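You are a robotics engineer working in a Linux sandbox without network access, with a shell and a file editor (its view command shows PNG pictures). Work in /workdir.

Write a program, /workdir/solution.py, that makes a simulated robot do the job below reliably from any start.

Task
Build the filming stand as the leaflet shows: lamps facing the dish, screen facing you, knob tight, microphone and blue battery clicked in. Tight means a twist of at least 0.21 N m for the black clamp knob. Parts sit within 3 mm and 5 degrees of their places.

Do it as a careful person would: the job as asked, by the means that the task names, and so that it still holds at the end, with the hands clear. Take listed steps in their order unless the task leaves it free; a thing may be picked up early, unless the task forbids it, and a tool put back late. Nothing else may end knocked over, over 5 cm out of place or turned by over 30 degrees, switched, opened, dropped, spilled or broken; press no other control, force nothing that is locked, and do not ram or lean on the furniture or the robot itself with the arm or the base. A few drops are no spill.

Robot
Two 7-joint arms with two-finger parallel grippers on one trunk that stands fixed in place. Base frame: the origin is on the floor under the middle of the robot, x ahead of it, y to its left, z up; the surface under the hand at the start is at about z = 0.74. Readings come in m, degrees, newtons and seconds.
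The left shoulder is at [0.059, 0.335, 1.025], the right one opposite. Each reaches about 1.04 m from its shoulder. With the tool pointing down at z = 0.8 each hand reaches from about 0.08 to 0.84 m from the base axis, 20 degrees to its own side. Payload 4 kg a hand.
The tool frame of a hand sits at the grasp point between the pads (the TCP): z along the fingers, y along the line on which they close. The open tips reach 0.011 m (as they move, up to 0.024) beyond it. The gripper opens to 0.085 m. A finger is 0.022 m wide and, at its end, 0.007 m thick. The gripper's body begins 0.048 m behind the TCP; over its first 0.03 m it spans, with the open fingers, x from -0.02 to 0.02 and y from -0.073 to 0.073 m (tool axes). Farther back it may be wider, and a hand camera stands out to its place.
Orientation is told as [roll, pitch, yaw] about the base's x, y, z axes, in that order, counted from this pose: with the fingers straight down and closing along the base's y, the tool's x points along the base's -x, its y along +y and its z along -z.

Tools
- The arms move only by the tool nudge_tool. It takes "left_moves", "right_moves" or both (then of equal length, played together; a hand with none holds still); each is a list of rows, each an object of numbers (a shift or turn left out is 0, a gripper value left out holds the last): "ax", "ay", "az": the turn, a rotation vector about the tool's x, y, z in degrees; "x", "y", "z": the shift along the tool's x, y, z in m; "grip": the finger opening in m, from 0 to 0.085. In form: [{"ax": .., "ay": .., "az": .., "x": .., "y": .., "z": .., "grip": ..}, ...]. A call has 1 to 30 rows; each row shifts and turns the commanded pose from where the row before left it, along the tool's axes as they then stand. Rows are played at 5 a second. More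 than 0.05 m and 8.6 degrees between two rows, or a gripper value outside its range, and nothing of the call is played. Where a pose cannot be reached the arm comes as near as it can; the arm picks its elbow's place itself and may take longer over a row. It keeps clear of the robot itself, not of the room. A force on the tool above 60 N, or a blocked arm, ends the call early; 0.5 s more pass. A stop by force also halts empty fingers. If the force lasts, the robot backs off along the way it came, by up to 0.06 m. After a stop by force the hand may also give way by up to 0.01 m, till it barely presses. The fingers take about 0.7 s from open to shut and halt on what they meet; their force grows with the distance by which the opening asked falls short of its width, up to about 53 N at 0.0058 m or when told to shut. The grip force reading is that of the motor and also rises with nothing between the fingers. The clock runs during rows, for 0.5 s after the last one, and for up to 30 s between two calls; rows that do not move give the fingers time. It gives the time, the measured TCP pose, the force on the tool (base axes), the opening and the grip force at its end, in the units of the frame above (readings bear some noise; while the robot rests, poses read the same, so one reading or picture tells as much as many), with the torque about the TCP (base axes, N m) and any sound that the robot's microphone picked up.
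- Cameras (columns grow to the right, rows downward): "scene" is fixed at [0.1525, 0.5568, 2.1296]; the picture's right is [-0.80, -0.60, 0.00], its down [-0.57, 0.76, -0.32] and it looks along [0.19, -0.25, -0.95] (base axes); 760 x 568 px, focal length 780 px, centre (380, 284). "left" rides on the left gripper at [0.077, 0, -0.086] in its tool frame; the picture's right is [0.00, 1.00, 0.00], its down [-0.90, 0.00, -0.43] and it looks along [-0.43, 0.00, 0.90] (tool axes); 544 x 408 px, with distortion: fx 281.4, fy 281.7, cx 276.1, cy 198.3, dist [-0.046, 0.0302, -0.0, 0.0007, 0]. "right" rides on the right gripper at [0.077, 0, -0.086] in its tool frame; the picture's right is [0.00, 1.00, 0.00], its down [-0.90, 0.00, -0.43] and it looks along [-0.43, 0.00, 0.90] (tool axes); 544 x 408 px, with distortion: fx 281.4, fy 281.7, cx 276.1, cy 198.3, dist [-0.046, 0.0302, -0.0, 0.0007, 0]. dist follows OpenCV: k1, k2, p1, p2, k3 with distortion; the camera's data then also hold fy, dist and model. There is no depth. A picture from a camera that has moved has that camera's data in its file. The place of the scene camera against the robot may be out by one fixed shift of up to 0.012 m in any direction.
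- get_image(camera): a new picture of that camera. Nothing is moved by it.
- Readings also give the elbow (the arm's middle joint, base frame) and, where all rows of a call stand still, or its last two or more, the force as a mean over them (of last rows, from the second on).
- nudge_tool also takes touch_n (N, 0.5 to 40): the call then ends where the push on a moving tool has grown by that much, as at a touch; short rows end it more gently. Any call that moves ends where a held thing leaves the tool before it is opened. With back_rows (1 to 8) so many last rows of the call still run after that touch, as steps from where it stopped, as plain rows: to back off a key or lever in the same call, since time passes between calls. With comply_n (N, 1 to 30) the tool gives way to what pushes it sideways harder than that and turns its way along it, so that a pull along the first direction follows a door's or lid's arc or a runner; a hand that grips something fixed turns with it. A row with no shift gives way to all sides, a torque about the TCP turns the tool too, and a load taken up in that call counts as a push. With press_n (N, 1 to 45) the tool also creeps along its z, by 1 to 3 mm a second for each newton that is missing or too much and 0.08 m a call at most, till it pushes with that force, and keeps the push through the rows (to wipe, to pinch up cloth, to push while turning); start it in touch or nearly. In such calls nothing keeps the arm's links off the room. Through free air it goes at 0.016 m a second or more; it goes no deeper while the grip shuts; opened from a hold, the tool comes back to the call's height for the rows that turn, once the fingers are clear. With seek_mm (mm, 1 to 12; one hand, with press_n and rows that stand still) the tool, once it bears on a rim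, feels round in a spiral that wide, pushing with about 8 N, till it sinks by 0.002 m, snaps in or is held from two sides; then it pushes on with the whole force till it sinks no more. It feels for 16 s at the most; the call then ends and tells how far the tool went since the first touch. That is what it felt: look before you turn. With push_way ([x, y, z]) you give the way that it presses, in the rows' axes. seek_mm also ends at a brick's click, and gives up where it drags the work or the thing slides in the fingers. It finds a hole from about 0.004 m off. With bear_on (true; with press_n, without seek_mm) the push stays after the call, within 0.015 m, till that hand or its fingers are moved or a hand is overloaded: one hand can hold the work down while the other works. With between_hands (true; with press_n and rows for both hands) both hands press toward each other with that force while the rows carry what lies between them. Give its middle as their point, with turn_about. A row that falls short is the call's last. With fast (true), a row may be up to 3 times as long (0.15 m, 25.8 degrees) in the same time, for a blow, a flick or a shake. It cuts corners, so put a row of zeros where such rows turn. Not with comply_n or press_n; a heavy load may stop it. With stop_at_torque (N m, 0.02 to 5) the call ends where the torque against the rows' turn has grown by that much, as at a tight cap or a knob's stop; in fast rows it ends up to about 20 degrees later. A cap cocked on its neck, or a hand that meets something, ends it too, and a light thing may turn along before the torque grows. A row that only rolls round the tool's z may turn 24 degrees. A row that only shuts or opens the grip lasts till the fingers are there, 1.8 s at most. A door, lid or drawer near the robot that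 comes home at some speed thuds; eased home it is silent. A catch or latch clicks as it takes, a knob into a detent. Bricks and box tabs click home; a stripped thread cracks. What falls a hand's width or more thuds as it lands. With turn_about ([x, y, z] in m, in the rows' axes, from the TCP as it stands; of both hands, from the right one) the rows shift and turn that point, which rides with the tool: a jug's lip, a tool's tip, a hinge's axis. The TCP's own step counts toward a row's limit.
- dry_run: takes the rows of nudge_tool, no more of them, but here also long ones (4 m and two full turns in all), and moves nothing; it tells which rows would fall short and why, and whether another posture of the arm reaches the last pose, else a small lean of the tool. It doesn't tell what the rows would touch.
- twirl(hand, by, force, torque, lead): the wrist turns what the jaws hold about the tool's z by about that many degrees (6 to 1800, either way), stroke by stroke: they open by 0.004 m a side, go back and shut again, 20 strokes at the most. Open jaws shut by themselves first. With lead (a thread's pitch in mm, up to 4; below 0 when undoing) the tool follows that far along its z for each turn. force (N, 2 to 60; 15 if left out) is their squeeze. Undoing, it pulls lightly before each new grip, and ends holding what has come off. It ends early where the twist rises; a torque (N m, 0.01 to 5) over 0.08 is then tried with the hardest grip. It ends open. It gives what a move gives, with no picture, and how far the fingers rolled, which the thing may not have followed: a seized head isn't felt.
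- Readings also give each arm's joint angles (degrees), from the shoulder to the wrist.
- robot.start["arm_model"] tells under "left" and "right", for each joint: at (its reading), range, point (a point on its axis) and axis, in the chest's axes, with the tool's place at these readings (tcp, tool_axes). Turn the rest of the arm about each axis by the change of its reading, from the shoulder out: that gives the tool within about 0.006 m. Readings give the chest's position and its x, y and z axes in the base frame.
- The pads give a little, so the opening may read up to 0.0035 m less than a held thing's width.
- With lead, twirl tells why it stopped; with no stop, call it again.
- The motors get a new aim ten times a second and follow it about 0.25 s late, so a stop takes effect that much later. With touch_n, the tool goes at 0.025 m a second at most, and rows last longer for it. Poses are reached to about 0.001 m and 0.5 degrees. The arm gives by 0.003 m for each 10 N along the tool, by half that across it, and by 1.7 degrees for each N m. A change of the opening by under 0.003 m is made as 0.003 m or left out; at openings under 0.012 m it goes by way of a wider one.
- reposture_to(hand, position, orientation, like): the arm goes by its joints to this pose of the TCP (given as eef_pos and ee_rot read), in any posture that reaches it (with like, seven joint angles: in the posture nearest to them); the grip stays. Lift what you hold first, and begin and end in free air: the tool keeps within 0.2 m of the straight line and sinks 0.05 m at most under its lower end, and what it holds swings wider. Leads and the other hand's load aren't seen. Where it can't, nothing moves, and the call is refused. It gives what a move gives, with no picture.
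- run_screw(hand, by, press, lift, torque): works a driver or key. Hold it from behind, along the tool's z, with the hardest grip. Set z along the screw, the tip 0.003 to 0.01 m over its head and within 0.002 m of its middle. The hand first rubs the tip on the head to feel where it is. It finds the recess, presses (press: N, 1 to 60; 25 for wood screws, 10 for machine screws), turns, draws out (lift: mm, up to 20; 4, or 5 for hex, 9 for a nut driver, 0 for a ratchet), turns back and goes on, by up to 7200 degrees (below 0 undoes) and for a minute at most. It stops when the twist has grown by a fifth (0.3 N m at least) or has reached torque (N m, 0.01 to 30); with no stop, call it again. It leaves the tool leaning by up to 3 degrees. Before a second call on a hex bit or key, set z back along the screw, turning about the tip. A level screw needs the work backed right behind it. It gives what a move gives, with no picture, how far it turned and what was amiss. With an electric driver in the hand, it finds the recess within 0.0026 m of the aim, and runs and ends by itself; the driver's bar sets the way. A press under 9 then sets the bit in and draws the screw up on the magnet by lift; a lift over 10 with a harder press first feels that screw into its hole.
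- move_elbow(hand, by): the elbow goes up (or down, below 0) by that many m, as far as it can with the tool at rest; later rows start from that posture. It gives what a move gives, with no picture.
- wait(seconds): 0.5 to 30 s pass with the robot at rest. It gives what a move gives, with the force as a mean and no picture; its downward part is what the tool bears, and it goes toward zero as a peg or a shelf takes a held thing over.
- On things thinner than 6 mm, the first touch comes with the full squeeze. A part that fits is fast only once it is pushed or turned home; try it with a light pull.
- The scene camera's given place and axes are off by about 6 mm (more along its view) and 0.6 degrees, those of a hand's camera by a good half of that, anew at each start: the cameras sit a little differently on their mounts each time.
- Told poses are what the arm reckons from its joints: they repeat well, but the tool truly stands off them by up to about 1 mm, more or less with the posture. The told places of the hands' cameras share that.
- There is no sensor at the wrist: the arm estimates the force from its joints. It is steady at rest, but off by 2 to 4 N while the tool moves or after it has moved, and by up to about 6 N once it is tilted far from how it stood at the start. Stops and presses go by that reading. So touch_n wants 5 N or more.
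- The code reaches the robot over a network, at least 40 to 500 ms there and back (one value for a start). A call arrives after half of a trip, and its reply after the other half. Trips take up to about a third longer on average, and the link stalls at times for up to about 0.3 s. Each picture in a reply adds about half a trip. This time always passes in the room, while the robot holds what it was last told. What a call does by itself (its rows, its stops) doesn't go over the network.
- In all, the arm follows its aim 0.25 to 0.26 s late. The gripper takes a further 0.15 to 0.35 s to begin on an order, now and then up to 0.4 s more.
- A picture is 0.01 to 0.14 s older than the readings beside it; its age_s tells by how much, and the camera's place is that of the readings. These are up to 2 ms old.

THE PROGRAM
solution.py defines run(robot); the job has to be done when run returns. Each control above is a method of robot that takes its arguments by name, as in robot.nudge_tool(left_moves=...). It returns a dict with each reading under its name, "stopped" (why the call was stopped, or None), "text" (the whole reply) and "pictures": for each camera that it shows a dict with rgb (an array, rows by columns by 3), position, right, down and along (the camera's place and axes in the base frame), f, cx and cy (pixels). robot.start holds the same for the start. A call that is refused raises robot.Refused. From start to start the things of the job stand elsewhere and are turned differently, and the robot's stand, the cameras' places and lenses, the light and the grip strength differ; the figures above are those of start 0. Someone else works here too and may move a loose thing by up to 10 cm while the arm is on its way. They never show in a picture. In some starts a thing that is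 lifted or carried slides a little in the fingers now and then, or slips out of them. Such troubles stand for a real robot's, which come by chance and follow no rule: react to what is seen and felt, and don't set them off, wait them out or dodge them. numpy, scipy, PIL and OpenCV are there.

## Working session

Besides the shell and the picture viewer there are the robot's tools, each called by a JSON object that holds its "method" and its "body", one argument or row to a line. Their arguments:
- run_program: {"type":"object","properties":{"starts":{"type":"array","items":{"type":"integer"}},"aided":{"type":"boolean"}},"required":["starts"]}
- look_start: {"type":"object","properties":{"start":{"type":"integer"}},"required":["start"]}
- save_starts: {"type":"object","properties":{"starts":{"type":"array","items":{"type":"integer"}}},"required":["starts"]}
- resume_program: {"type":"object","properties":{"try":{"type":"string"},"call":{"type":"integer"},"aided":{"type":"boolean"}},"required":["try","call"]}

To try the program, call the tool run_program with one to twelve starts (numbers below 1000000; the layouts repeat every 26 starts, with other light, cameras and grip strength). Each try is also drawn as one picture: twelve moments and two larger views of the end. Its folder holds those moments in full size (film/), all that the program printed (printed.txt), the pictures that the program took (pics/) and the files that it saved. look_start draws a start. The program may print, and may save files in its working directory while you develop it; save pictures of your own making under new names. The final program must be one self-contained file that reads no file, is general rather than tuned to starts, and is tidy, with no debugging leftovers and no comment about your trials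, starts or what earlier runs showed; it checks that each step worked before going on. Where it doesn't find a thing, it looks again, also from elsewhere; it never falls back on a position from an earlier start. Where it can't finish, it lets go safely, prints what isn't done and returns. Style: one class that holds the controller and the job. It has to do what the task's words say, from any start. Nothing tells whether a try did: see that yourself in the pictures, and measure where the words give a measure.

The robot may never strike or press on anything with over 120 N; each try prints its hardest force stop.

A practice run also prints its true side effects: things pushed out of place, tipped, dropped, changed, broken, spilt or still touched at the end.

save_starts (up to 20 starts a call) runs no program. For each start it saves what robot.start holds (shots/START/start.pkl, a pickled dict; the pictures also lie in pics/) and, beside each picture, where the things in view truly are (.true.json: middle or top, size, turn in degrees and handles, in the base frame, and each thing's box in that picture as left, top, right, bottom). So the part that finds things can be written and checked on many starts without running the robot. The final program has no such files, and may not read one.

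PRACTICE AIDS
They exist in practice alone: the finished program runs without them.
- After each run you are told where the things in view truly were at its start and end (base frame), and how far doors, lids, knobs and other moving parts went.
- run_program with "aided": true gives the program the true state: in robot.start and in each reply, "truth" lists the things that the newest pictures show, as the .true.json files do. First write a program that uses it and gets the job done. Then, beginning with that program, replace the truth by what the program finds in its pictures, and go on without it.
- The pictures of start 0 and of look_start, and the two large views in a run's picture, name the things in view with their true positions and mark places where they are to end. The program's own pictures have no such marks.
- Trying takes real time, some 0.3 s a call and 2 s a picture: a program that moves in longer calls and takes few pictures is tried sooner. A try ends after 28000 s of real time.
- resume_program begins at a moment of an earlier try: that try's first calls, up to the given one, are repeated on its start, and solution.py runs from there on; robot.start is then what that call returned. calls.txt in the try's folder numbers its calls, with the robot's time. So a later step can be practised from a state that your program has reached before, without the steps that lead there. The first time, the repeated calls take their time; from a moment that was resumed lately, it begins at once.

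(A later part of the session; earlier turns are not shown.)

```bash
cd /workdir && du -sh runs/* | sort -h | tail -8; du -sh tmp shots data pics 2>/dev/null; df -h /workdir | tail -1; for d in runs/00* runs/01[0-5]_*; do rm -rf $d/ov $d/pics; done; du -sh runs; sed -n 286,560p src/e_job.py
```

```text
112M	runs/017_start82
112M	runs/017_start90
114M	runs/017_start93
123M	runs/016_start56
129M	runs/017_start101
130M	runs/017_start99
228M	runs/016_start73
263M	runs/016_start55
13M	tmp
112M	shots
70M	data
4.0K	pics
/dev/vda        252G  4.2G   77G   6% /
2.3G	runs

    def look_at(self, hand, target, distance, sights=(-EZ,), yaw=None):
        """A list with a view of a point, taken roughly along one of the sights; empty if there is no way to take one."""
        if self.opening(hand) < OPEN - 0.005:
            self.grip(hand, OPEN)
        arm, body, obstacles = self.arms[hand], hand_boxes(OPEN), self.obstacles(hand)
        tools = np.concatenate([viewpoints(target, distance * more) for more in (1, 1.25)])
        like = self.tools[hand][:3, :3] if yaw is None else tool_rotation(yaw, -10)
        ways = tools[:, :3, :3] @ SIGHT
        costs = (0.7 * strain(arm, tools) + (np.min([angle_between(ways, sight) for sight in sights], 0) / 14) ** 2
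                 + (angle_of(like.T @ tools[:, :3, :3]) / (70 if yaw is None else 20)) ** 2
                 + 2 * (np.arange(len(tools)) >= len(STANCES)))
        if yaw is None:
            costs += 8 * boxes_hide(obstacles, target - distance * ways, target - 0.03 * ways, -2 * MM)
        order = cheapest(costs, 500)
        order = order[box_gaps(body, tools[order], obstacles) > 0.021]
        for tool in best_distinct(ANY_TOOL, tools[order], -costs[order], 0.04, 12):
            route = self.route(hand, [tool])
            if route and (not self.held or plan_route(arm, route.joints, tool, self.rest_pose(hand), body, obstacles)):
                self.follow(hand, route)
                return [self.look(hand)]
        return []

    def look_round(self, target, distance, count=3, slant=28):
        """Views of a point from several sides, by the hand on its side."""
        hand = 'left' if target[1] > 0.02 else 'right'
        self.rest(OTHER[hand])
        ways = turn(EZ, CHANCE.uniform(-20, 20) + (np.arange(count) - (count - 1) / 2) * 270 / count) @ turn(EY, -slant) @ -EZ
        return [view for way in ways for view in self.look_at(hand, target, distance, [way])]

    def survey(self, offset=0):
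        """Views of both trays, of the table round them and of the base."""
        views = []
        for hand, tray in zip(HANDS, (self.furniture['grey tray'], self.furniture['beige tray'])):
            self.rest(OTHER[hand])
            for k in range(4):
                yaw = SIDE[hand] * (25 + 85 * k + offset)
                for side in (-1, 1) if k < 2 else (1, -1):
                    views += self.look_at(hand, tray.pose[:3, 3] + 0.02 * EX + side * 0.14 * turn(EZ, yaw) @ EX, 0.35, yaw=yaw)
                if k < 3:
                    views += self.look_at(hand, self.built['base'].pose[:3, 3], 0.3, yaw=yaw + 20 * SIDE[hand])
        return views

    def work_area(self):
        """Two corners of the part of the table where the kit may lie."""
        trays = np.array([self.furniture[name].pose[:2, 3] for name in TRAYS])
        return np.array([self.edge, trays[:, 1].min() - 0.36]), trays.max(0) + (0.33, 0.33)

    def find_furniture(self):
        """Finds the trays, the base and the leaflet from high above, and returns the views."""
        views = [self.view_of(hand, self.robot.start['pictures'][hand]) for hand in HANDS]
        for yaw, pitch, out in ((25, 0, 0.2), (15, -25, 0.22), (70, -10, 0.3), (25, 10, 0.4)):
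            for hand in HANDS:
                wrist = pose(tool_rotation(SIDE[hand] * yaw, pitch), (0.45, 0.05 + SIDE[hand] * out, 1.42))
                self.travel(hand, wrist @ at(z=310))
                views.append(self.look(hand))
            if len(views) < 6:
                continue
            for name in ('beige tray', 'grey tray', 'base', 'leaflet'):
                if name not in self.furniture and (name != 'leaflet' or len(self.furniture) == 3):
                    middle = np.mean([thing.pose[:2, 3] for thing in self.things()] or [0], 0)
                    t = (search_leaflet(views, self.known(), middle + (0.26, 0)) if name == 'leaflet'
                         else search_board(SHAPES[name], views, self.known(), (0.3, -0.7), (0.95, 0.8)))
                    if t is not None:
                        self.furniture[name] = Record(kind=name, shape=SHAPES[name], pose=t, doubtful=False, grasp=None)
            if len(self.furniture) == 4:
                self.built['base'] = self.furniture['base']
                self.middle = np.mean([self.furniture[name].pose[1, 3] for name in TRAYS])
                return views
        raise RuntimeError('the trays, the base and the leaflet were not all found')

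    def find_everything(self):
        """Surveys the table, calibrates the cameras on the trays and the base, and finds the parts."""
        views = self.find_furniture()
        expected = [(kind, self.furniture[tray].pose @ place) for kind, tray, place in HOLDERS]
        self.unseen = joined([box_set([as_box(block(900, 2000, 0, 865, 700))])] + [placed(SHAPES[kind].hull, t) for kind, t in expected])
        views += self.survey()
        calibrate(views, [self.furniture[name] for name in ('base', 'grey tray', 'beige tray')], self.corrections, self.known()[3:])
        leaflet, middle = self.furniture['leaflet'], self.built['base'].pose[:3, 3]
        again = search_leaflet(views, self.known(leaflet), leaflet.pose[:2, 3])
        leaflet.pose = leaflet.pose if again is None else again
        self.edge = table_edge(views, (0.2, middle[1] - 0.45), (middle[0], middle[1] + 0.45))
        for kind, tray, place in HOLDERS:
            shape, t = SHAPES[kind], self.furniture[tray].pose @ place
            guesses = scattered(shape, np.array([t, t @ at(yaw=180)]), 100, 0.002, SLIDING)
            near = best_views(views, apply(t, shape.middle), 8)
            found = best_of(shape, fits_from(shape, guesses, near, self.known(), MM, ON_TABLE, spreads(0.02, 3, 2, 0.02)))
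            self.add_part(kind, found.pose if is_plausible(found) and pose_distances(shape, found.pose[None], t)[0] < 2.1 * shape.radius else None)
        for kind in SEARCH_ORDER:
            while sum(part.kind == kind for part in self.parts) < sum(step.kind == kind for step in STEPS):
                self.add_part(kind, None)
        self.find_parts([part for part in self.parts if part.pose is None], views)

    def find_parts(self, parts, views):
        """Searches the whole table for parts, those that show beyond doubt first, and looks closer at the others."""
        results = {}
        for part in parts:
            part.pose = None
        for good_enough in (is_certain, is_plausible):
            for k, part in sorted(enumerate(parts), key=lambda item: SEARCH_ORDER.index(item[1].kind)):
                if part.pose is None:
                    results[k] = self.find_in(part, views, *self.work_area(), good_enough)
        self.unseen = box_set([])
        for k, found in results.items():
            if found and not is_settled(found):
                self.look_closer(parts[k])

    def find_in(self, part, views, low, high, good_enough=is_plausible):
        """Searches the views for a part between two corners of the table, and notes what comes of it."""
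        heights = TABLE + 0.007, TABLE + 0.007 + min(1.7 * part.shape.radius, 0.09)
        found = search(part.shape, views, self.known(part), [*low, heights[0]], [*high, heights[1]])
        found = found if found and good_enough(found) else None
        part.pose, part.doubtful = found and found.pose, not found
        return found

    def look_closer(self, part):
        """Makes sure of a part's pose from near by."""
        middle = apply(part.pose, part.shape.middle)
        views = self.look_round(middle, 0.17 + part.shape.radius, slant=33)
        if len(views) > 1:
            found = fit_at(part.shape, middle, views, self.known(part))
            again = judged(part.shape, fitted(part.shape, part.pose, views, self.known(part)), views, self.known(part))
            found = max((found, laid_flat(part.shape, again, views, self.known(part))), key=lambda result: result.evidence)
            good = is_plausible(found) and found.edges > 0.42 and not is_buried(part.shape, found.pose, self.known(part))
            part.pose, part.doubtful = found.pose if good else None, not good

    def find_again(self, part):
        """Looks for a part that may not be where it was: first there and near there, then on the whole table."""
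        if part.pose is not None:
            middle, others = apply(part.pose, part.shape.middle), self.known(part)
            was, part.doubtful = part.pose, True
            views = self.look_round((middle + (*middle[:2], TABLE)) / 2, 0.3, 4, 24)
            still = judged(part.shape, fitted(part.shape, was, views, others, spreads(2, 3, 3, 2), 3), views, others)
            found = self.find_in(part, views, np.maximum(middle[:2] - 0.2, self.work_area()[0]), middle[:2] + 0.2)
            elsewhere = found is None or pose_distances(part.shape, found.pose[None], was)[0] > 2 * part.shape.radius
            if is_plausible(still) and still.edges > 0.45 and (elsewhere or still.evidence > found.evidence):
                part.pose, part.doubtful = laid_flat(part.shape, still, views, others).pose, False
            elif found and not is_settled(found):
                self.look_closer(part)
        alike = [other for other in self.parts if other.kind in DARK_KINDS and self.is_loose(other)]
        for offset, parts in ((25, [part]), (50, alike if part.kind in DARK_KINDS else [part])):
            if part.doubtful:
                self.find_parts(parts, self.survey(offset))
        if part.doubtful:
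            raise RuntimeError(f'the {part.kind} is nowhere to be seen')

    def see_held(self, hand, views):
        """Measures how the held part sits between the pads."""
        part, tool = self.held[hand], self.tools[hand]
        axes, pads = tool[:3, :3], apply(tool, 0.01 * EZ)
        freedom = np.diag([0.0, 1, 0, 1, 0, 1]) @ np.kron(np.eye(2), axes.T) @ across_sight(views, apply(part.pose, part.shape.middle))
        belief = spreads(2 if part.kind == 'dish' else 0.5, 2, 0.9 * len(views), 0.4, axes[:, [2, 0, 1]])
        found = refitted(part.shape, part.pose, views, self.known(part), belief, 0.008, freedom, pads)
        if found.edges > 0.25:
            part.pose, part.grasp.pose = found.pose, inverse(found.pose) @ tool
        elif found.due > 60:
            raise RuntimeError(f'the {part.kind} does not sit in the hand as it should')

    def see_stand(self, view, host):
        """Measures the base, and the built part that is to take the next one."""
        for name in dict.fromkeys(('base', host)):
            thing = self.built[name]
            belief, freedom = (spreads(0.02, 1, 2, 0.02), ON_TABLE) if name == 'base' else (SEATED, np.diag([0.2, 0.2, 0.3, 1, 1, 0]))
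            found = refitted(thing.shape, thing.pose, [view], self.known(thing), belief, 0.003, freedom)
            if found.edges > 0.3 and found.due > 100:
                self.move_stand(name, found.pose)
            elif found.edges < 0.2 and found.due > 500 and name == 'base':
                thing.doubtful = True
                raise RuntimeError('the base is not where it was')

    def find_base_again(self):
        """Looks for the base where it was and round there."""
        base = self.built['base']
        views = self.look_round(base.pose[:3, 3], 0.36, 3, 22)
        others = [(thing.shape, thing.pose) for thing in self.things() if self.is_loose(thing)]
        guesses = scattered(base.shape, base.pose[None], 3000, 0.05, np.diag([0, 0, 0.6, 1, 1, 0]))
        was, results = base.pose, []
        for t in (was, best_of(base.shape, fits_from(base.shape, guesses, views, others, 0.015, ON_TABLE, STANDING)).pose):
            self.move_stand('base', t)
            results.append(refitted(base.shape, t, views, self.known(base), STANDING, 0.003, ON_TABLE))
        found = max(results, key=lambda result: result.edges)
        base.doubtful = found.edges < 0.25
        self.move_stand('base', was if base.doubtful else found.pose)
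        if base.doubtful:
            raise RuntimeError('the base was not found again')

    # ----- Planning how to take a part ------------------------------------------------------------

    def joints_after(self, hand, joints, part, grasp, tools, obstacles, loaded=False):
        """An arm's joints after it has come down on each tool pose in turn, with the part from the first on; or None."""
        arm, carrying = self.arms[hand], loaded_hand(part.shape, grasp)
        now, aside = forward(arm, joints[None])[0][0], self.resting_boxes(OTHER[hand])
        for tool in tools:
            about = obstacles if loaded else joined([obstacles, placed(part.shape.hull, tool @ inverse(grasp.pose))])
            body = carrying if loaded else hand_boxes(OPEN)
            above, after = cleared(body, tool, about), cleared(carrying, tool, obstacles)
            down = straight_way(above, tool, 0.01)
            if box_gaps(hand_boxes(min(grasp.width + PLAY, OPEN)), down, obstacles).min() < 0.5 * MM:
                return None
            route = plan_route(arm, joints, now, above, body, joined([about, aside]))
            track = route and followed(arm, route.joints, np.concatenate([down[::3], straight_way(tool, after, 0.03)]))
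            if track is None:
                return None
            joints, now, loaded = track[-1], after, True
        return joints

    def can_go(self, hand, *task):
        """Whether an arm can do that from where it is, or else from its resting posture."""
        return any(self.joints_after(hand, joints, *task) is not None for joints in (self.joints(hand), self.rest_joints(hand)))

    def can_pass(self, giver, part, first, second, poses, obstacles):
        """Whether the giver can take a part from the first pose to the second, and the other hand from there to the third."""
        start, meeting, goal = poses
        taker, arm = OTHER[giver], self.arms[giver]
        joints = self.joints_after(giver, self.rest_joints(giver), part, first, [start @ first.pose, meeting @ first.pose], obstacles)
        track = None if joints is None else followed(arm, joints, (meeting @ first.pose)[None])
        if track is None:
            return False
        holding = [arm_boxes(arm, track[0], meeting @ first.pose, first.width), placed(part.shape.hull, meeting)]
        route = self.route_from_rest(taker, meeting @ second.pose @ STEP_BACK, hand_boxes(OPEN), joined([obstacles, *holding]), 0.023)
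        track = route and followed(self.arms[taker], route.joints, (meeting @ second.pose)[None])
        return track is not None and self.joints_after(taker, track[0], part, second, [goal @ second.pose], obstacles, True) is not None

    def plan_transfer(self, part, goals, extra, usable=None, without=()):
        """How to get a part to one of the goal poses: with one hand, or by passing it to the other; or None."""
        grasps, (ground, others) = grasps_of(part.kind), self.scenery(part, *without)
        obstacles, starts = joined([ground, others]), part.pose[None]
        if part.shape.folds == ROUND:
            level = np.cross(EZ, part.pose[:3, 2]) + 1e-6 * EY
            starts = nearest_alike(part.shape, part.pose, pose(np.stack([np.cross(level, part.pose[:3, 2]), level, part.pose[:3, 2]], 1))) @ part.shape.symmetries
        picks = grasp_options(self.arms, part.shape, grasps, starts, ground, others, 70, 45)
        if not any(np.isfinite(costs).any() for costs in picks.costs.values()):
            return None
        places = grasp_options(self.arms, part.shape, grasps, goals, ground, others, 62, 28)
        for hand in HANDS:
            picks.costs[hand] += grasps.cost[:, None] + 0.4 * (angle_of(inverse(self.tools[hand]) @ picks.tools) / 180) ** 2
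            picks.costs[hand] += sum(0.7 + 3 * are_alike(picks.tools, tool, 25) for tool in self.tried[hand])
            places.costs[hand] += extra + (0 if usable is None else np.where(usable, 0, np.inf)[:, None])
        passing = None
        for _ in range(40):
            totals = {hand: picks.costs[hand].min(1) + places.costs[hand].min(1) for hand in HANDS}
            hand = min(HANDS, key=lambda h: totals[h].min())
            g = np.argmin(totals[hand])
            if totals[hand][g] > 7 and passing is None:
                passing = self.plan_passing(part, grasps, starts, goals, picks, places, obstacles) or False
            if not np.isfinite(totals[hand][g]) or (passing and passing.cost < totals[hand][g]):
                break
            s, grasp = np.argmin(picks.costs[hand][g]), chosen(grasps, g)
            p = np.argmin(places.costs[hand][g] + 0.6 * (angle_of(inverse(starts[s]) @ goals) / 180) ** 2)
            if self.can_go(hand, part, grasp, [picks.tools[g, s], places.tools[g, p]], obstacles):
                return Record(cost=totals[hand][g], hand=hand, grasp=grasp, start=starts[s], goal=goals[p], second=None)
            failed, k = (places, p) if self.can_go(hand, part, grasp, [picks.tools[g, s]], obstacles) else (picks, s)
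            failed.costs[hand][are_alike(failed.tools, failed.tools[g, k])] = np.inf
        return passing or None

    def plan_passing(self, part, grasps, starts, goals, picks, places, obstacles):
        """A plan in which one hand lifts the part and the other takes it over in the air, or None."""
        pairs = []
        for giver in HANDS:
            costs = picks.costs[giver].min(1), places.costs[OTHER[giver]].min(1) + grasps.cost
            pairs += [(cost, giver, a, b) for cost, a, b in itertools.islice(grasp_pairs(grasps, *costs, opposed, 0.004), 10)]
        for cost, giver, a, b in sorted(pairs)[:10]:
            taker, first, second = OTHER[giver], chosen(grasps, a), chosen(grasps, b)
            s, p = np.argmin(picks.costs[giver][a]), np.argmin(places.costs[taker][b])
            for meeting in meeting_poses(self.arms, {giver: first, taker: second}, part.shape, obstacles)[:4]:
                if self.can_pass(giver, part, first, second, (starts[s], meeting, goals[p]), obstacles):
                    return Record(cost=cost + 4, hand=giver, grasp=first, start=starts[s], goal=goals[p], second=second, meeting=meeting)
        return None

    def spare_places(self, part, most=30):
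        """Poses in which the part would lie flat on a free patch of a tray, and what each costs."""
        grid = grid_between((-0.12, -0.12, 0), (0.12, 0.12, 0), (0.03, 0.03, 1)).reshape(-1, 3)
        spots = np.vstack([apply(self.furniture[name].pose, grid + SHAPES[name].floor * EZ) for name in TRAYS])
        r = turn(EZ, np.arange(0, 360, 30)) @ levelled(part.shape, part.pose)
        lying = pose(r, -((part.shape.corners - part.shape.middle) @ r[0, 2]).min() * EZ - r @ part.shape.middle)
```

```bash
cd /workdir && sed -n 560,852p src/e_job.py
```

```text
        lying = pose(r, -((part.shape.corners - part.shape.middle) @ r[0, 2]).min() * EZ - r @ part.shape.middle)
        goals = shifted(lying, spots[:, None]).reshape(-1, 4, 4)
        gaps = box_gaps(part.shape.hull, goals, self.scenery(part)[1], 0.05)
        middles = np.repeat(spots, len(r), 0)
        rim = np.tile(np.repeat(np.abs(grid).max(1), len(r)), 2) + 0.8 * part.shape.radius - 0.13
        costs = (((0.05 - gaps) / 0.02) ** 2 + (np.maximum(rim, 0) / 0.02) ** 2
                 + 3 * np.linalg.norm(middles - part.pose[:3, 3], axis=1)
                 + (np.maximum(0.24 - np.abs(middles[:, 1] - self.built['base'].pose[1, 3]), 0) / 0.03) ** 2)
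        best = cheapest(np.where(gaps > 0.01, costs, np.inf), most)
        return goals[best], costs[best]

    # ----- Taking, passing and putting down -------------------------------------------------------

    def shut_on(self, hand, kind, grasp):
        self.grip(hand, grasp.shut)
        if not self.spans(hand, grasp) or self.opening(hand) > grasp.width + 0.005:
            self.grip(hand, min(grasp.width + 0.016, OPEN))
            raise RuntimeError(f'the {hand} hand did not get hold of the {kind}')

    def close_on(self, hand, part, grasp):
        """Shuts the fingers on a part and notes how it is held."""
        self.shut_on(hand, part.kind, grasp)
        short = (inverse(part.pose @ grasp.pose) @ self.tools[hand])[:3, 3] * (1, 0, 1)
        part.grasp = Record(**{**vars(grasp), 'pose': grasp.pose @ pose(position=short)})
        part.doubtful, self.held[hand] = False, part

    def reach_round(self, hand, part, grasp):
        """Looks at a part from above and comes down round it."""
        if self.opening(hand) < OPEN - 0.005:
            self.grip(hand, OPEN)
        above = cleared(hand_boxes(OPEN), part.pose @ grasp.pose, joined(self.scenery()))
        self.travel(hand, above)
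        view, part.doubtful = self.look(hand), True
        belief, freedom = (FLAT, ON_TABLE) if lean_of(part.shape, part.pose) < 0.5 else (LEANING, np.diag([0.2, 0.2, 1, 1, 1, 0]))
        found = refitted(part.shape, part.pose, [view], self.known(part), belief, 0.003, freedom)
        if found.edges < 0.33 or found.colours < 0.25 or found.moved > 0.008:
            raise RuntimeError(f'the {part.kind} is not as it was')
        part.pose = found.pose
        tool = part.pose @ grasp.pose
        opening = best_opening(grasp.width, tool, self.scenery(part)[1])
        self.shift_to(hand, shifted(tool, (above[2, 3] - tool[2, 3]) * EZ), opening=opening)
        if self.feel_to(hand, tool) > 0.004:
            raise RuntimeError(f'the {hand} hand met something on its way down to the {part.kind}')

    def pass_over(self, giver, plan):
        """Holds the part out, and lets the other hand take it."""
        part, taker = self.held[giver], OTHER[giver]
        self.travel(giver, plan.meeting @ part.grasp.pose)
        self.see_held(giver, [self.look(giver)])
        if self.opening(taker) < OPEN - 0.005:
            self.grip(taker, OPEN)
        self.travel(taker, part.pose @ plan.second.pose @ STEP_BACK)
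        views = [self.look(taker)]
        self.see_held(giver, [self.look(giver), *views])
        freedom = across_sight(views, apply(part.pose, part.shape.middle))
        found = refitted(part.shape, part.pose, views, self.known(part), spreads(1, 1, 0.8, 0.8), 0.002, freedom)
        if found.edges > 0.3:
            part.grasp.pose = inverse(found.pose) @ self.tools[giver]
            part.pose = found.pose
        tool = part.pose @ plan.second.pose
        self.shift_to(taker, tool @ STEP_BACK, opening=min(plan.second.width + 0.014, OPEN))
        width = part.grasp.width
        try:
            if self.feel_to(taker, tool) > 0.004:
                raise RuntimeError(f'the {taker} hand could not reach round the {part.kind}')
            self.check_hold(giver)
            self.close_on(taker, part, plan.second)
        except RuntimeError:
            self.shift_to(taker, tool @ STEP_BACK, 0.012)
            raise
        del self.held[giver]
        self.grip(giver, min(width + 0.014, OPEN))
        self.shift_to(giver, self.tools[giver] @ STEP_BACK, 0.012)
        self.check_hold(taker)
        self.rest(giver)

    def take(self, part, plan):
        """Grips a part as planned, and returns the hand."""
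        part.pose = plan.start
        self.tried[plan.hand].append(plan.start @ plan.grasp.pose)
        self.rest(OTHER[plan.hand])
        self.reach_round(plan.hand, part, plan.grasp)
        self.close_on(plan.hand, part, plan.grasp)
        return plan.hand

    def fetch(self, part, plan):
        """Carries out a plan as far as holding the part in the hand that is to place it, and returns that hand."""
        self.rise(self.take(part, plan))
        if plan.second is None:
            return plan.hand
        self.pass_over(plan.hand, plan)
        return OTHER[plan.hand]

    def put_down(self, hand, goal):
        part = self.held[hand]
        self.travel(hand, cleared(self.body(hand), goal @ part.grasp.pose, joined(self.scenery(part))))
        self.feel_to(hand, shifted(goal @ part.grasp.pose, -0.012 * EZ), 6)
        self.let_go(hand)
        part.doubtful = True
        self.rise(hand, 0.05)

    def set_aside(self, part, plan=None):
        """Takes a part that is in the way, or lies badly, to a free patch of a tray."""
        plan = plan or self.plan_transfer(part, *self.spare_places(part))
        if plan is None:
            raise RuntimeError(f'the {part.kind} is in the way and cannot be moved')
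        self.put_down(self.fetch(part, plan), plan.goal)
        self.find_again(part)

    def free_hand(self, hand):
        """After a trouble: puts down what the hand holds, or else opens it, and takes it clear."""
        part = self.held.get(hand)
        if part:
            self.rise(hand, 0.01)
            goals, extra = self.spare_places(part)
            grasp = Record(**{name: np.array([value]) for name, value in vars(part.grasp).items()})
            options = grasp_options({hand: self.arms[hand]}, part.shape, grasp, goals, *self.scenery(part), 85, 45)
            costs, obstacles = options.costs[hand][0] + extra, joined(self.scenery(part))
            for k in cheapest(costs, 12):
                if self.can_go(hand, part, part.grasp, [options.tools[0, k]], obstacles, True):
                    return self.put_down(hand, goals[k])
            return self.put_down(hand, shifted(part.pose, apply(goals[0], part.shape.middle) - apply(part.pose, part.shape.middle)))
        if box_gaps(self.body(hand), self.tools[hand], joined(self.scenery()))[0] < 0.015:
            self.rise(hand)

    def clear_hands(self):
        """Frees the hands and takes them to their sides, as far as each will."""
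        for hand in self.freest_first():
            try:
                self.free_hand(hand)
                self.rest(hand)
            except RuntimeError as trouble:
                print(trouble)

    # ----- The leaflet's steps --------------------------------------------------------------------

    def base_amiss(self):
        """By how many degrees the base has to turn to face the robot."""
        return wrapped(FACING_YAW - heading(self.built['base'].pose[:3, 0]))

    def place_base(self):
        """Brings the base within easy reach, with its front to the robot."""
        base = self.built['base']
        target = np.array([max(self.edge + 0.115, min(base.pose[0, 3], 0.52)), self.middle])
        for _ in range(8):
            amiss = self.base_amiss()
            far = base.pose[0, 3] > target[0] + 0.04
            if abs(amiss) < 10 and not far:
                return
            plan = self.plan_base(target, amiss) or (far and self.plan_base(target, 0))
            if not plan:
                raise RuntimeError('there is no way to move the base')
            if abs(amiss) < 10 and base.pose[0, 3] - plan.way[-1, 0, 3] < 0.03:
                return
            if plan.blocking:
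                self.set_aside(plan.blocking[0])
            else:
                self.carry_base(plan)
                self.find_base_again()
        raise RuntimeError('the base did not come all the way')

    def plan_base(self, target, amiss):
        """The way for the base, a grasp for each hand and the loose parts that lie in that way; or None."""
        base, grasps = self.built['base'], grasps_of('base')
        fixed = joined(placed(thing.shape.hull, thing.pose) for thing in self.furniture.values() if thing is not base)
        loose = [part for part in self.parts if part.pose is not None]
        boxes = [placed(part.shape.hull, part.pose) for part in loose]
        lift, suiting = (BASE_LIFT, balanced) if abs(amiss) > 15 else (0, apart)
        way = base_way(base.pose, target, amiss, lift, base.shape.hull, fixed, joined(boxes))
        gaps = [box_gaps(base.shape.hull, way, one) for one in boxes]
        blocking = [part for part, gap in zip(loose, gaps) if gap.min() < min(MM, gap[0] - 2 * MM)]
        grasps = chosen(grasps, (grasps.cost < 0.6) & (grasps.pose[:, 2, 2] < -0.8) & (grasps.pose[:, 2, 3] > 0.041))
        options = grasp_options(self.arms, base.shape, grasps, way[[*range(0, len(way), 3), -1]], *self.scenery(base, *blocking), 45, 25)
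        costs = [options.costs[hand].mean(1) + 3 * grasps.cost + 1.5 * np.abs(grasps.pose[:, 0, 1]) for hand in HANDS]
        for _, *pair in itertools.islice(grasp_pairs(grasps, *costs, suiting, 0.025), 40):
            for order in (1, -1):
                holds = {hand: chosen(grasps, g) for hand, g in zip(HANDS[::order], pair[::order])}
                if self.can_carry(holds, way):
                    return Record(holds=holds, way=way, blocking=blocking)
        return None

    def can_carry(self, holds, way):
        """Whether the arms, one after the other, can get from their resting postures to the base and along its way."""
        scenery, arms = joined(self.scenery()), []
        for hand, hold in holds.items():
            tools, arm = way @ hold.pose, self.arms[hand]
            above = shifted(cleared(hand_boxes(OPEN), tools[0], scenery), 0.005 * EZ)
            route = self.route_from_rest(hand, above, hand_boxes(OPEN), joined([scenery, *[boxes[0] for boxes in arms]]), 0.025)
            track = route and followed(arm, route.joints, tools)
            if track is None:
                return False
            arms.append([arm_boxes(arm, joints, tool, hold.width + 0.022) for joints, tool in zip(track, tools)])
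        return all(box_gaps(one, np.eye(4), other)[0] > 0.005 for one, other in zip(*arms))

    def carry_base(self, plan):
        """Takes the base by two of its sockets, moves it along the planned way and lets go."""
        base = self.built['base']
        for hand in HANDS:
            self.unwind(hand)
        for hand, hold in plan.holds.items():
            self.reach_round(hand, base, hold)
        try:
            for hand in HANDS:
                self.shut_on(hand, 'base', plan.holds[hand])
            starts = dict(self.tools)
            way = shifted(plan.way, 0.2 * (plan.way[:, 2:3, 3] - plan.way[0, 2, 3]) * EZ)  # the arms sag under the load
            moves = np.concatenate([straight_way(a, b, 0.007, 3) for a, b in zip(way, way[1:])]) @ inverse(way[0])
            if self.play_together({hand: rows_along(starts[hand], moves @ starts[hand]) + [{}] for hand in HANDS}):
                holding = [hand for hand in HANDS if self.spans(hand, plan.holds[hand])]
                drops = {hand: (starts[hand][2, 3] - self.tools[hand][2, 3]) * np.linspace(0.1, 1, 10)[:, None] * EZ for hand in holding}
                self.play_together({hand: rows_along(self.tools[hand], shifted(self.tools[hand], drops[hand])) for hand in holding}, touch_n=20)
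            moved = self.tools['left'] @ inverse(starts['left']) @ base.pose
            base.pose = pose(turn(EZ, heading(moved[:3, 0])), [*moved[:2, 3], TABLE])
        finally:
            self.play_together({hand: [{'grip': plan.holds[hand].width + 0.018}, {}] for hand in HANDS})
        for hand in HANDS:
            self.rise(hand, 0.05)
        for hand in self.freest_first():
            self.unwind(hand)

    def seat_of(self, step):
        return self.built[step.host].pose @ step.seat

    def height_over_seat(self, part, step):
        """How far the part stands above its seat; infinite if it isn't in line with it."""
        local = inverse(self.seat_of(step)) @ nearest_alike(part.shape, part.pose, self.seat_of(step))
        return local[2, 3] if np.linalg.norm(local[:2, 3]) < 0.005 and angle_of(local) < 9 else np.inf

    def parts_for(self, step):
        """The loose parts of the step's kind; only the one at the seat, if one has been left there."""
        parts = [part for part in self.parts if part.kind == step.kind and self.is_loose(part)]
        shape, seat = SHAPES[step.kind], self.seat_of(step)
        there = [part for part in parts if part.pose is not None and box_gaps(shape.hull, part.pose, placed(shape.hull, seat))[0] < 0.01]
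        return there[:1] or parts

    def plan_step(self, step, detours=3):
        """The loose part that is the easiest to bring to the step's seat, and the plan; clears the way if need be."""
        parts = self.parts_for(step)
        goals = self.seat_of(step) @ SHAPES[step.kind].symmetries
        extra, usable = np.zeros(len(goals)), None
        if step.kind == 'knob':
            poses = grasps_of('knob').pose
            usable = (poses[:, 2, 2] < -0.999) & (np.linalg.norm(poses[:, :2, 3], axis=1) < MM)
        elif step.depth > 0.012:
            goals = np.concatenate([goals, shifted(goals, (step.depth - 0.009) * EZ)])
            extra = np.r_[extra, extra + 1.5]
        planner = functools.partial(self.plan_transfer, goals=goals, extra=extra, usable=usable)
        seen = [part for part in parts if not part.doubtful]
        plans = sorted(((planner(part), part) for part in seen), key=lambda item: item[0].cost if item[0] else np.inf)
        for plan, part in plans:
            if plan and (plan.cost < 12 or detours == 0):
                return part, plan
            relay = detours and self.plan_relay(part, planner, plan.cost - 5 if plan else np.inf)
            if relay:
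                self.set_aside(part, relay)
                return self.plan_step(step, detours - 1)
            if plan:
                return part, plan
        for part in seen if detours else ():
            near = [other for other in self.parts if other is not part and other.pose is not None and self.is_loose(other)]
            near.sort(key=lambda other: box_gaps(other.shape.hull, other.pose, placed(part.shape.hull, part.pose), 0.1)[0])
            for other in near[:3]:
                if planner(part, without=[other]) or self.plan_transfer(part, *self.spare_places(part), without=[other]):
                    self.set_aside(other)
                    return self.plan_step(step, detours - 1)
        for part in parts:
            part.doubtful = True
        raise RuntimeError(f'there is no way to take a {step.kind} to its place')

    def plan_relay(self, part, planner, most):
        """A plan that lays the part down where the planner then finds a cheaper way for it, or None."""
        goals, extra = self.spare_places(part, 600)
        was, best = part.pose, None
        for goal in best_distinct(part.shape, goals, -extra, 0.08, 12):
            first = self.plan_transfer(part, goal[None], 0)
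            part.pose = goal
            then = first and planner(part)
            part.pose = was
            if then and first.cost + then.cost < most:
                best, most = first, first.cost + then.cost
            if most < 9:
                break
        return best

    def hover_pose(self, hand, step, goal):
        """A tool pose over the seat from which the camera sees the host past the held part."""
        part, host = self.held[hand], self.built[step.host]
        obstacles, body = joined(self.scenery(part)), self.body(hand)
        above = cleared(body, goal @ part.grasp.pose, obstacles, step.depth + 0.015)
        back = unit(-above[:3, 0] * (1, 1, 0))
        mouth = apply(host.pose, host.shape.points)
        mouth = mouth[np.argsort(np.linalg.norm(mouth - apply(self.seat_of(step), step.depth * EZ), axis=1))[:80]]
        best, least = above, np.inf
```

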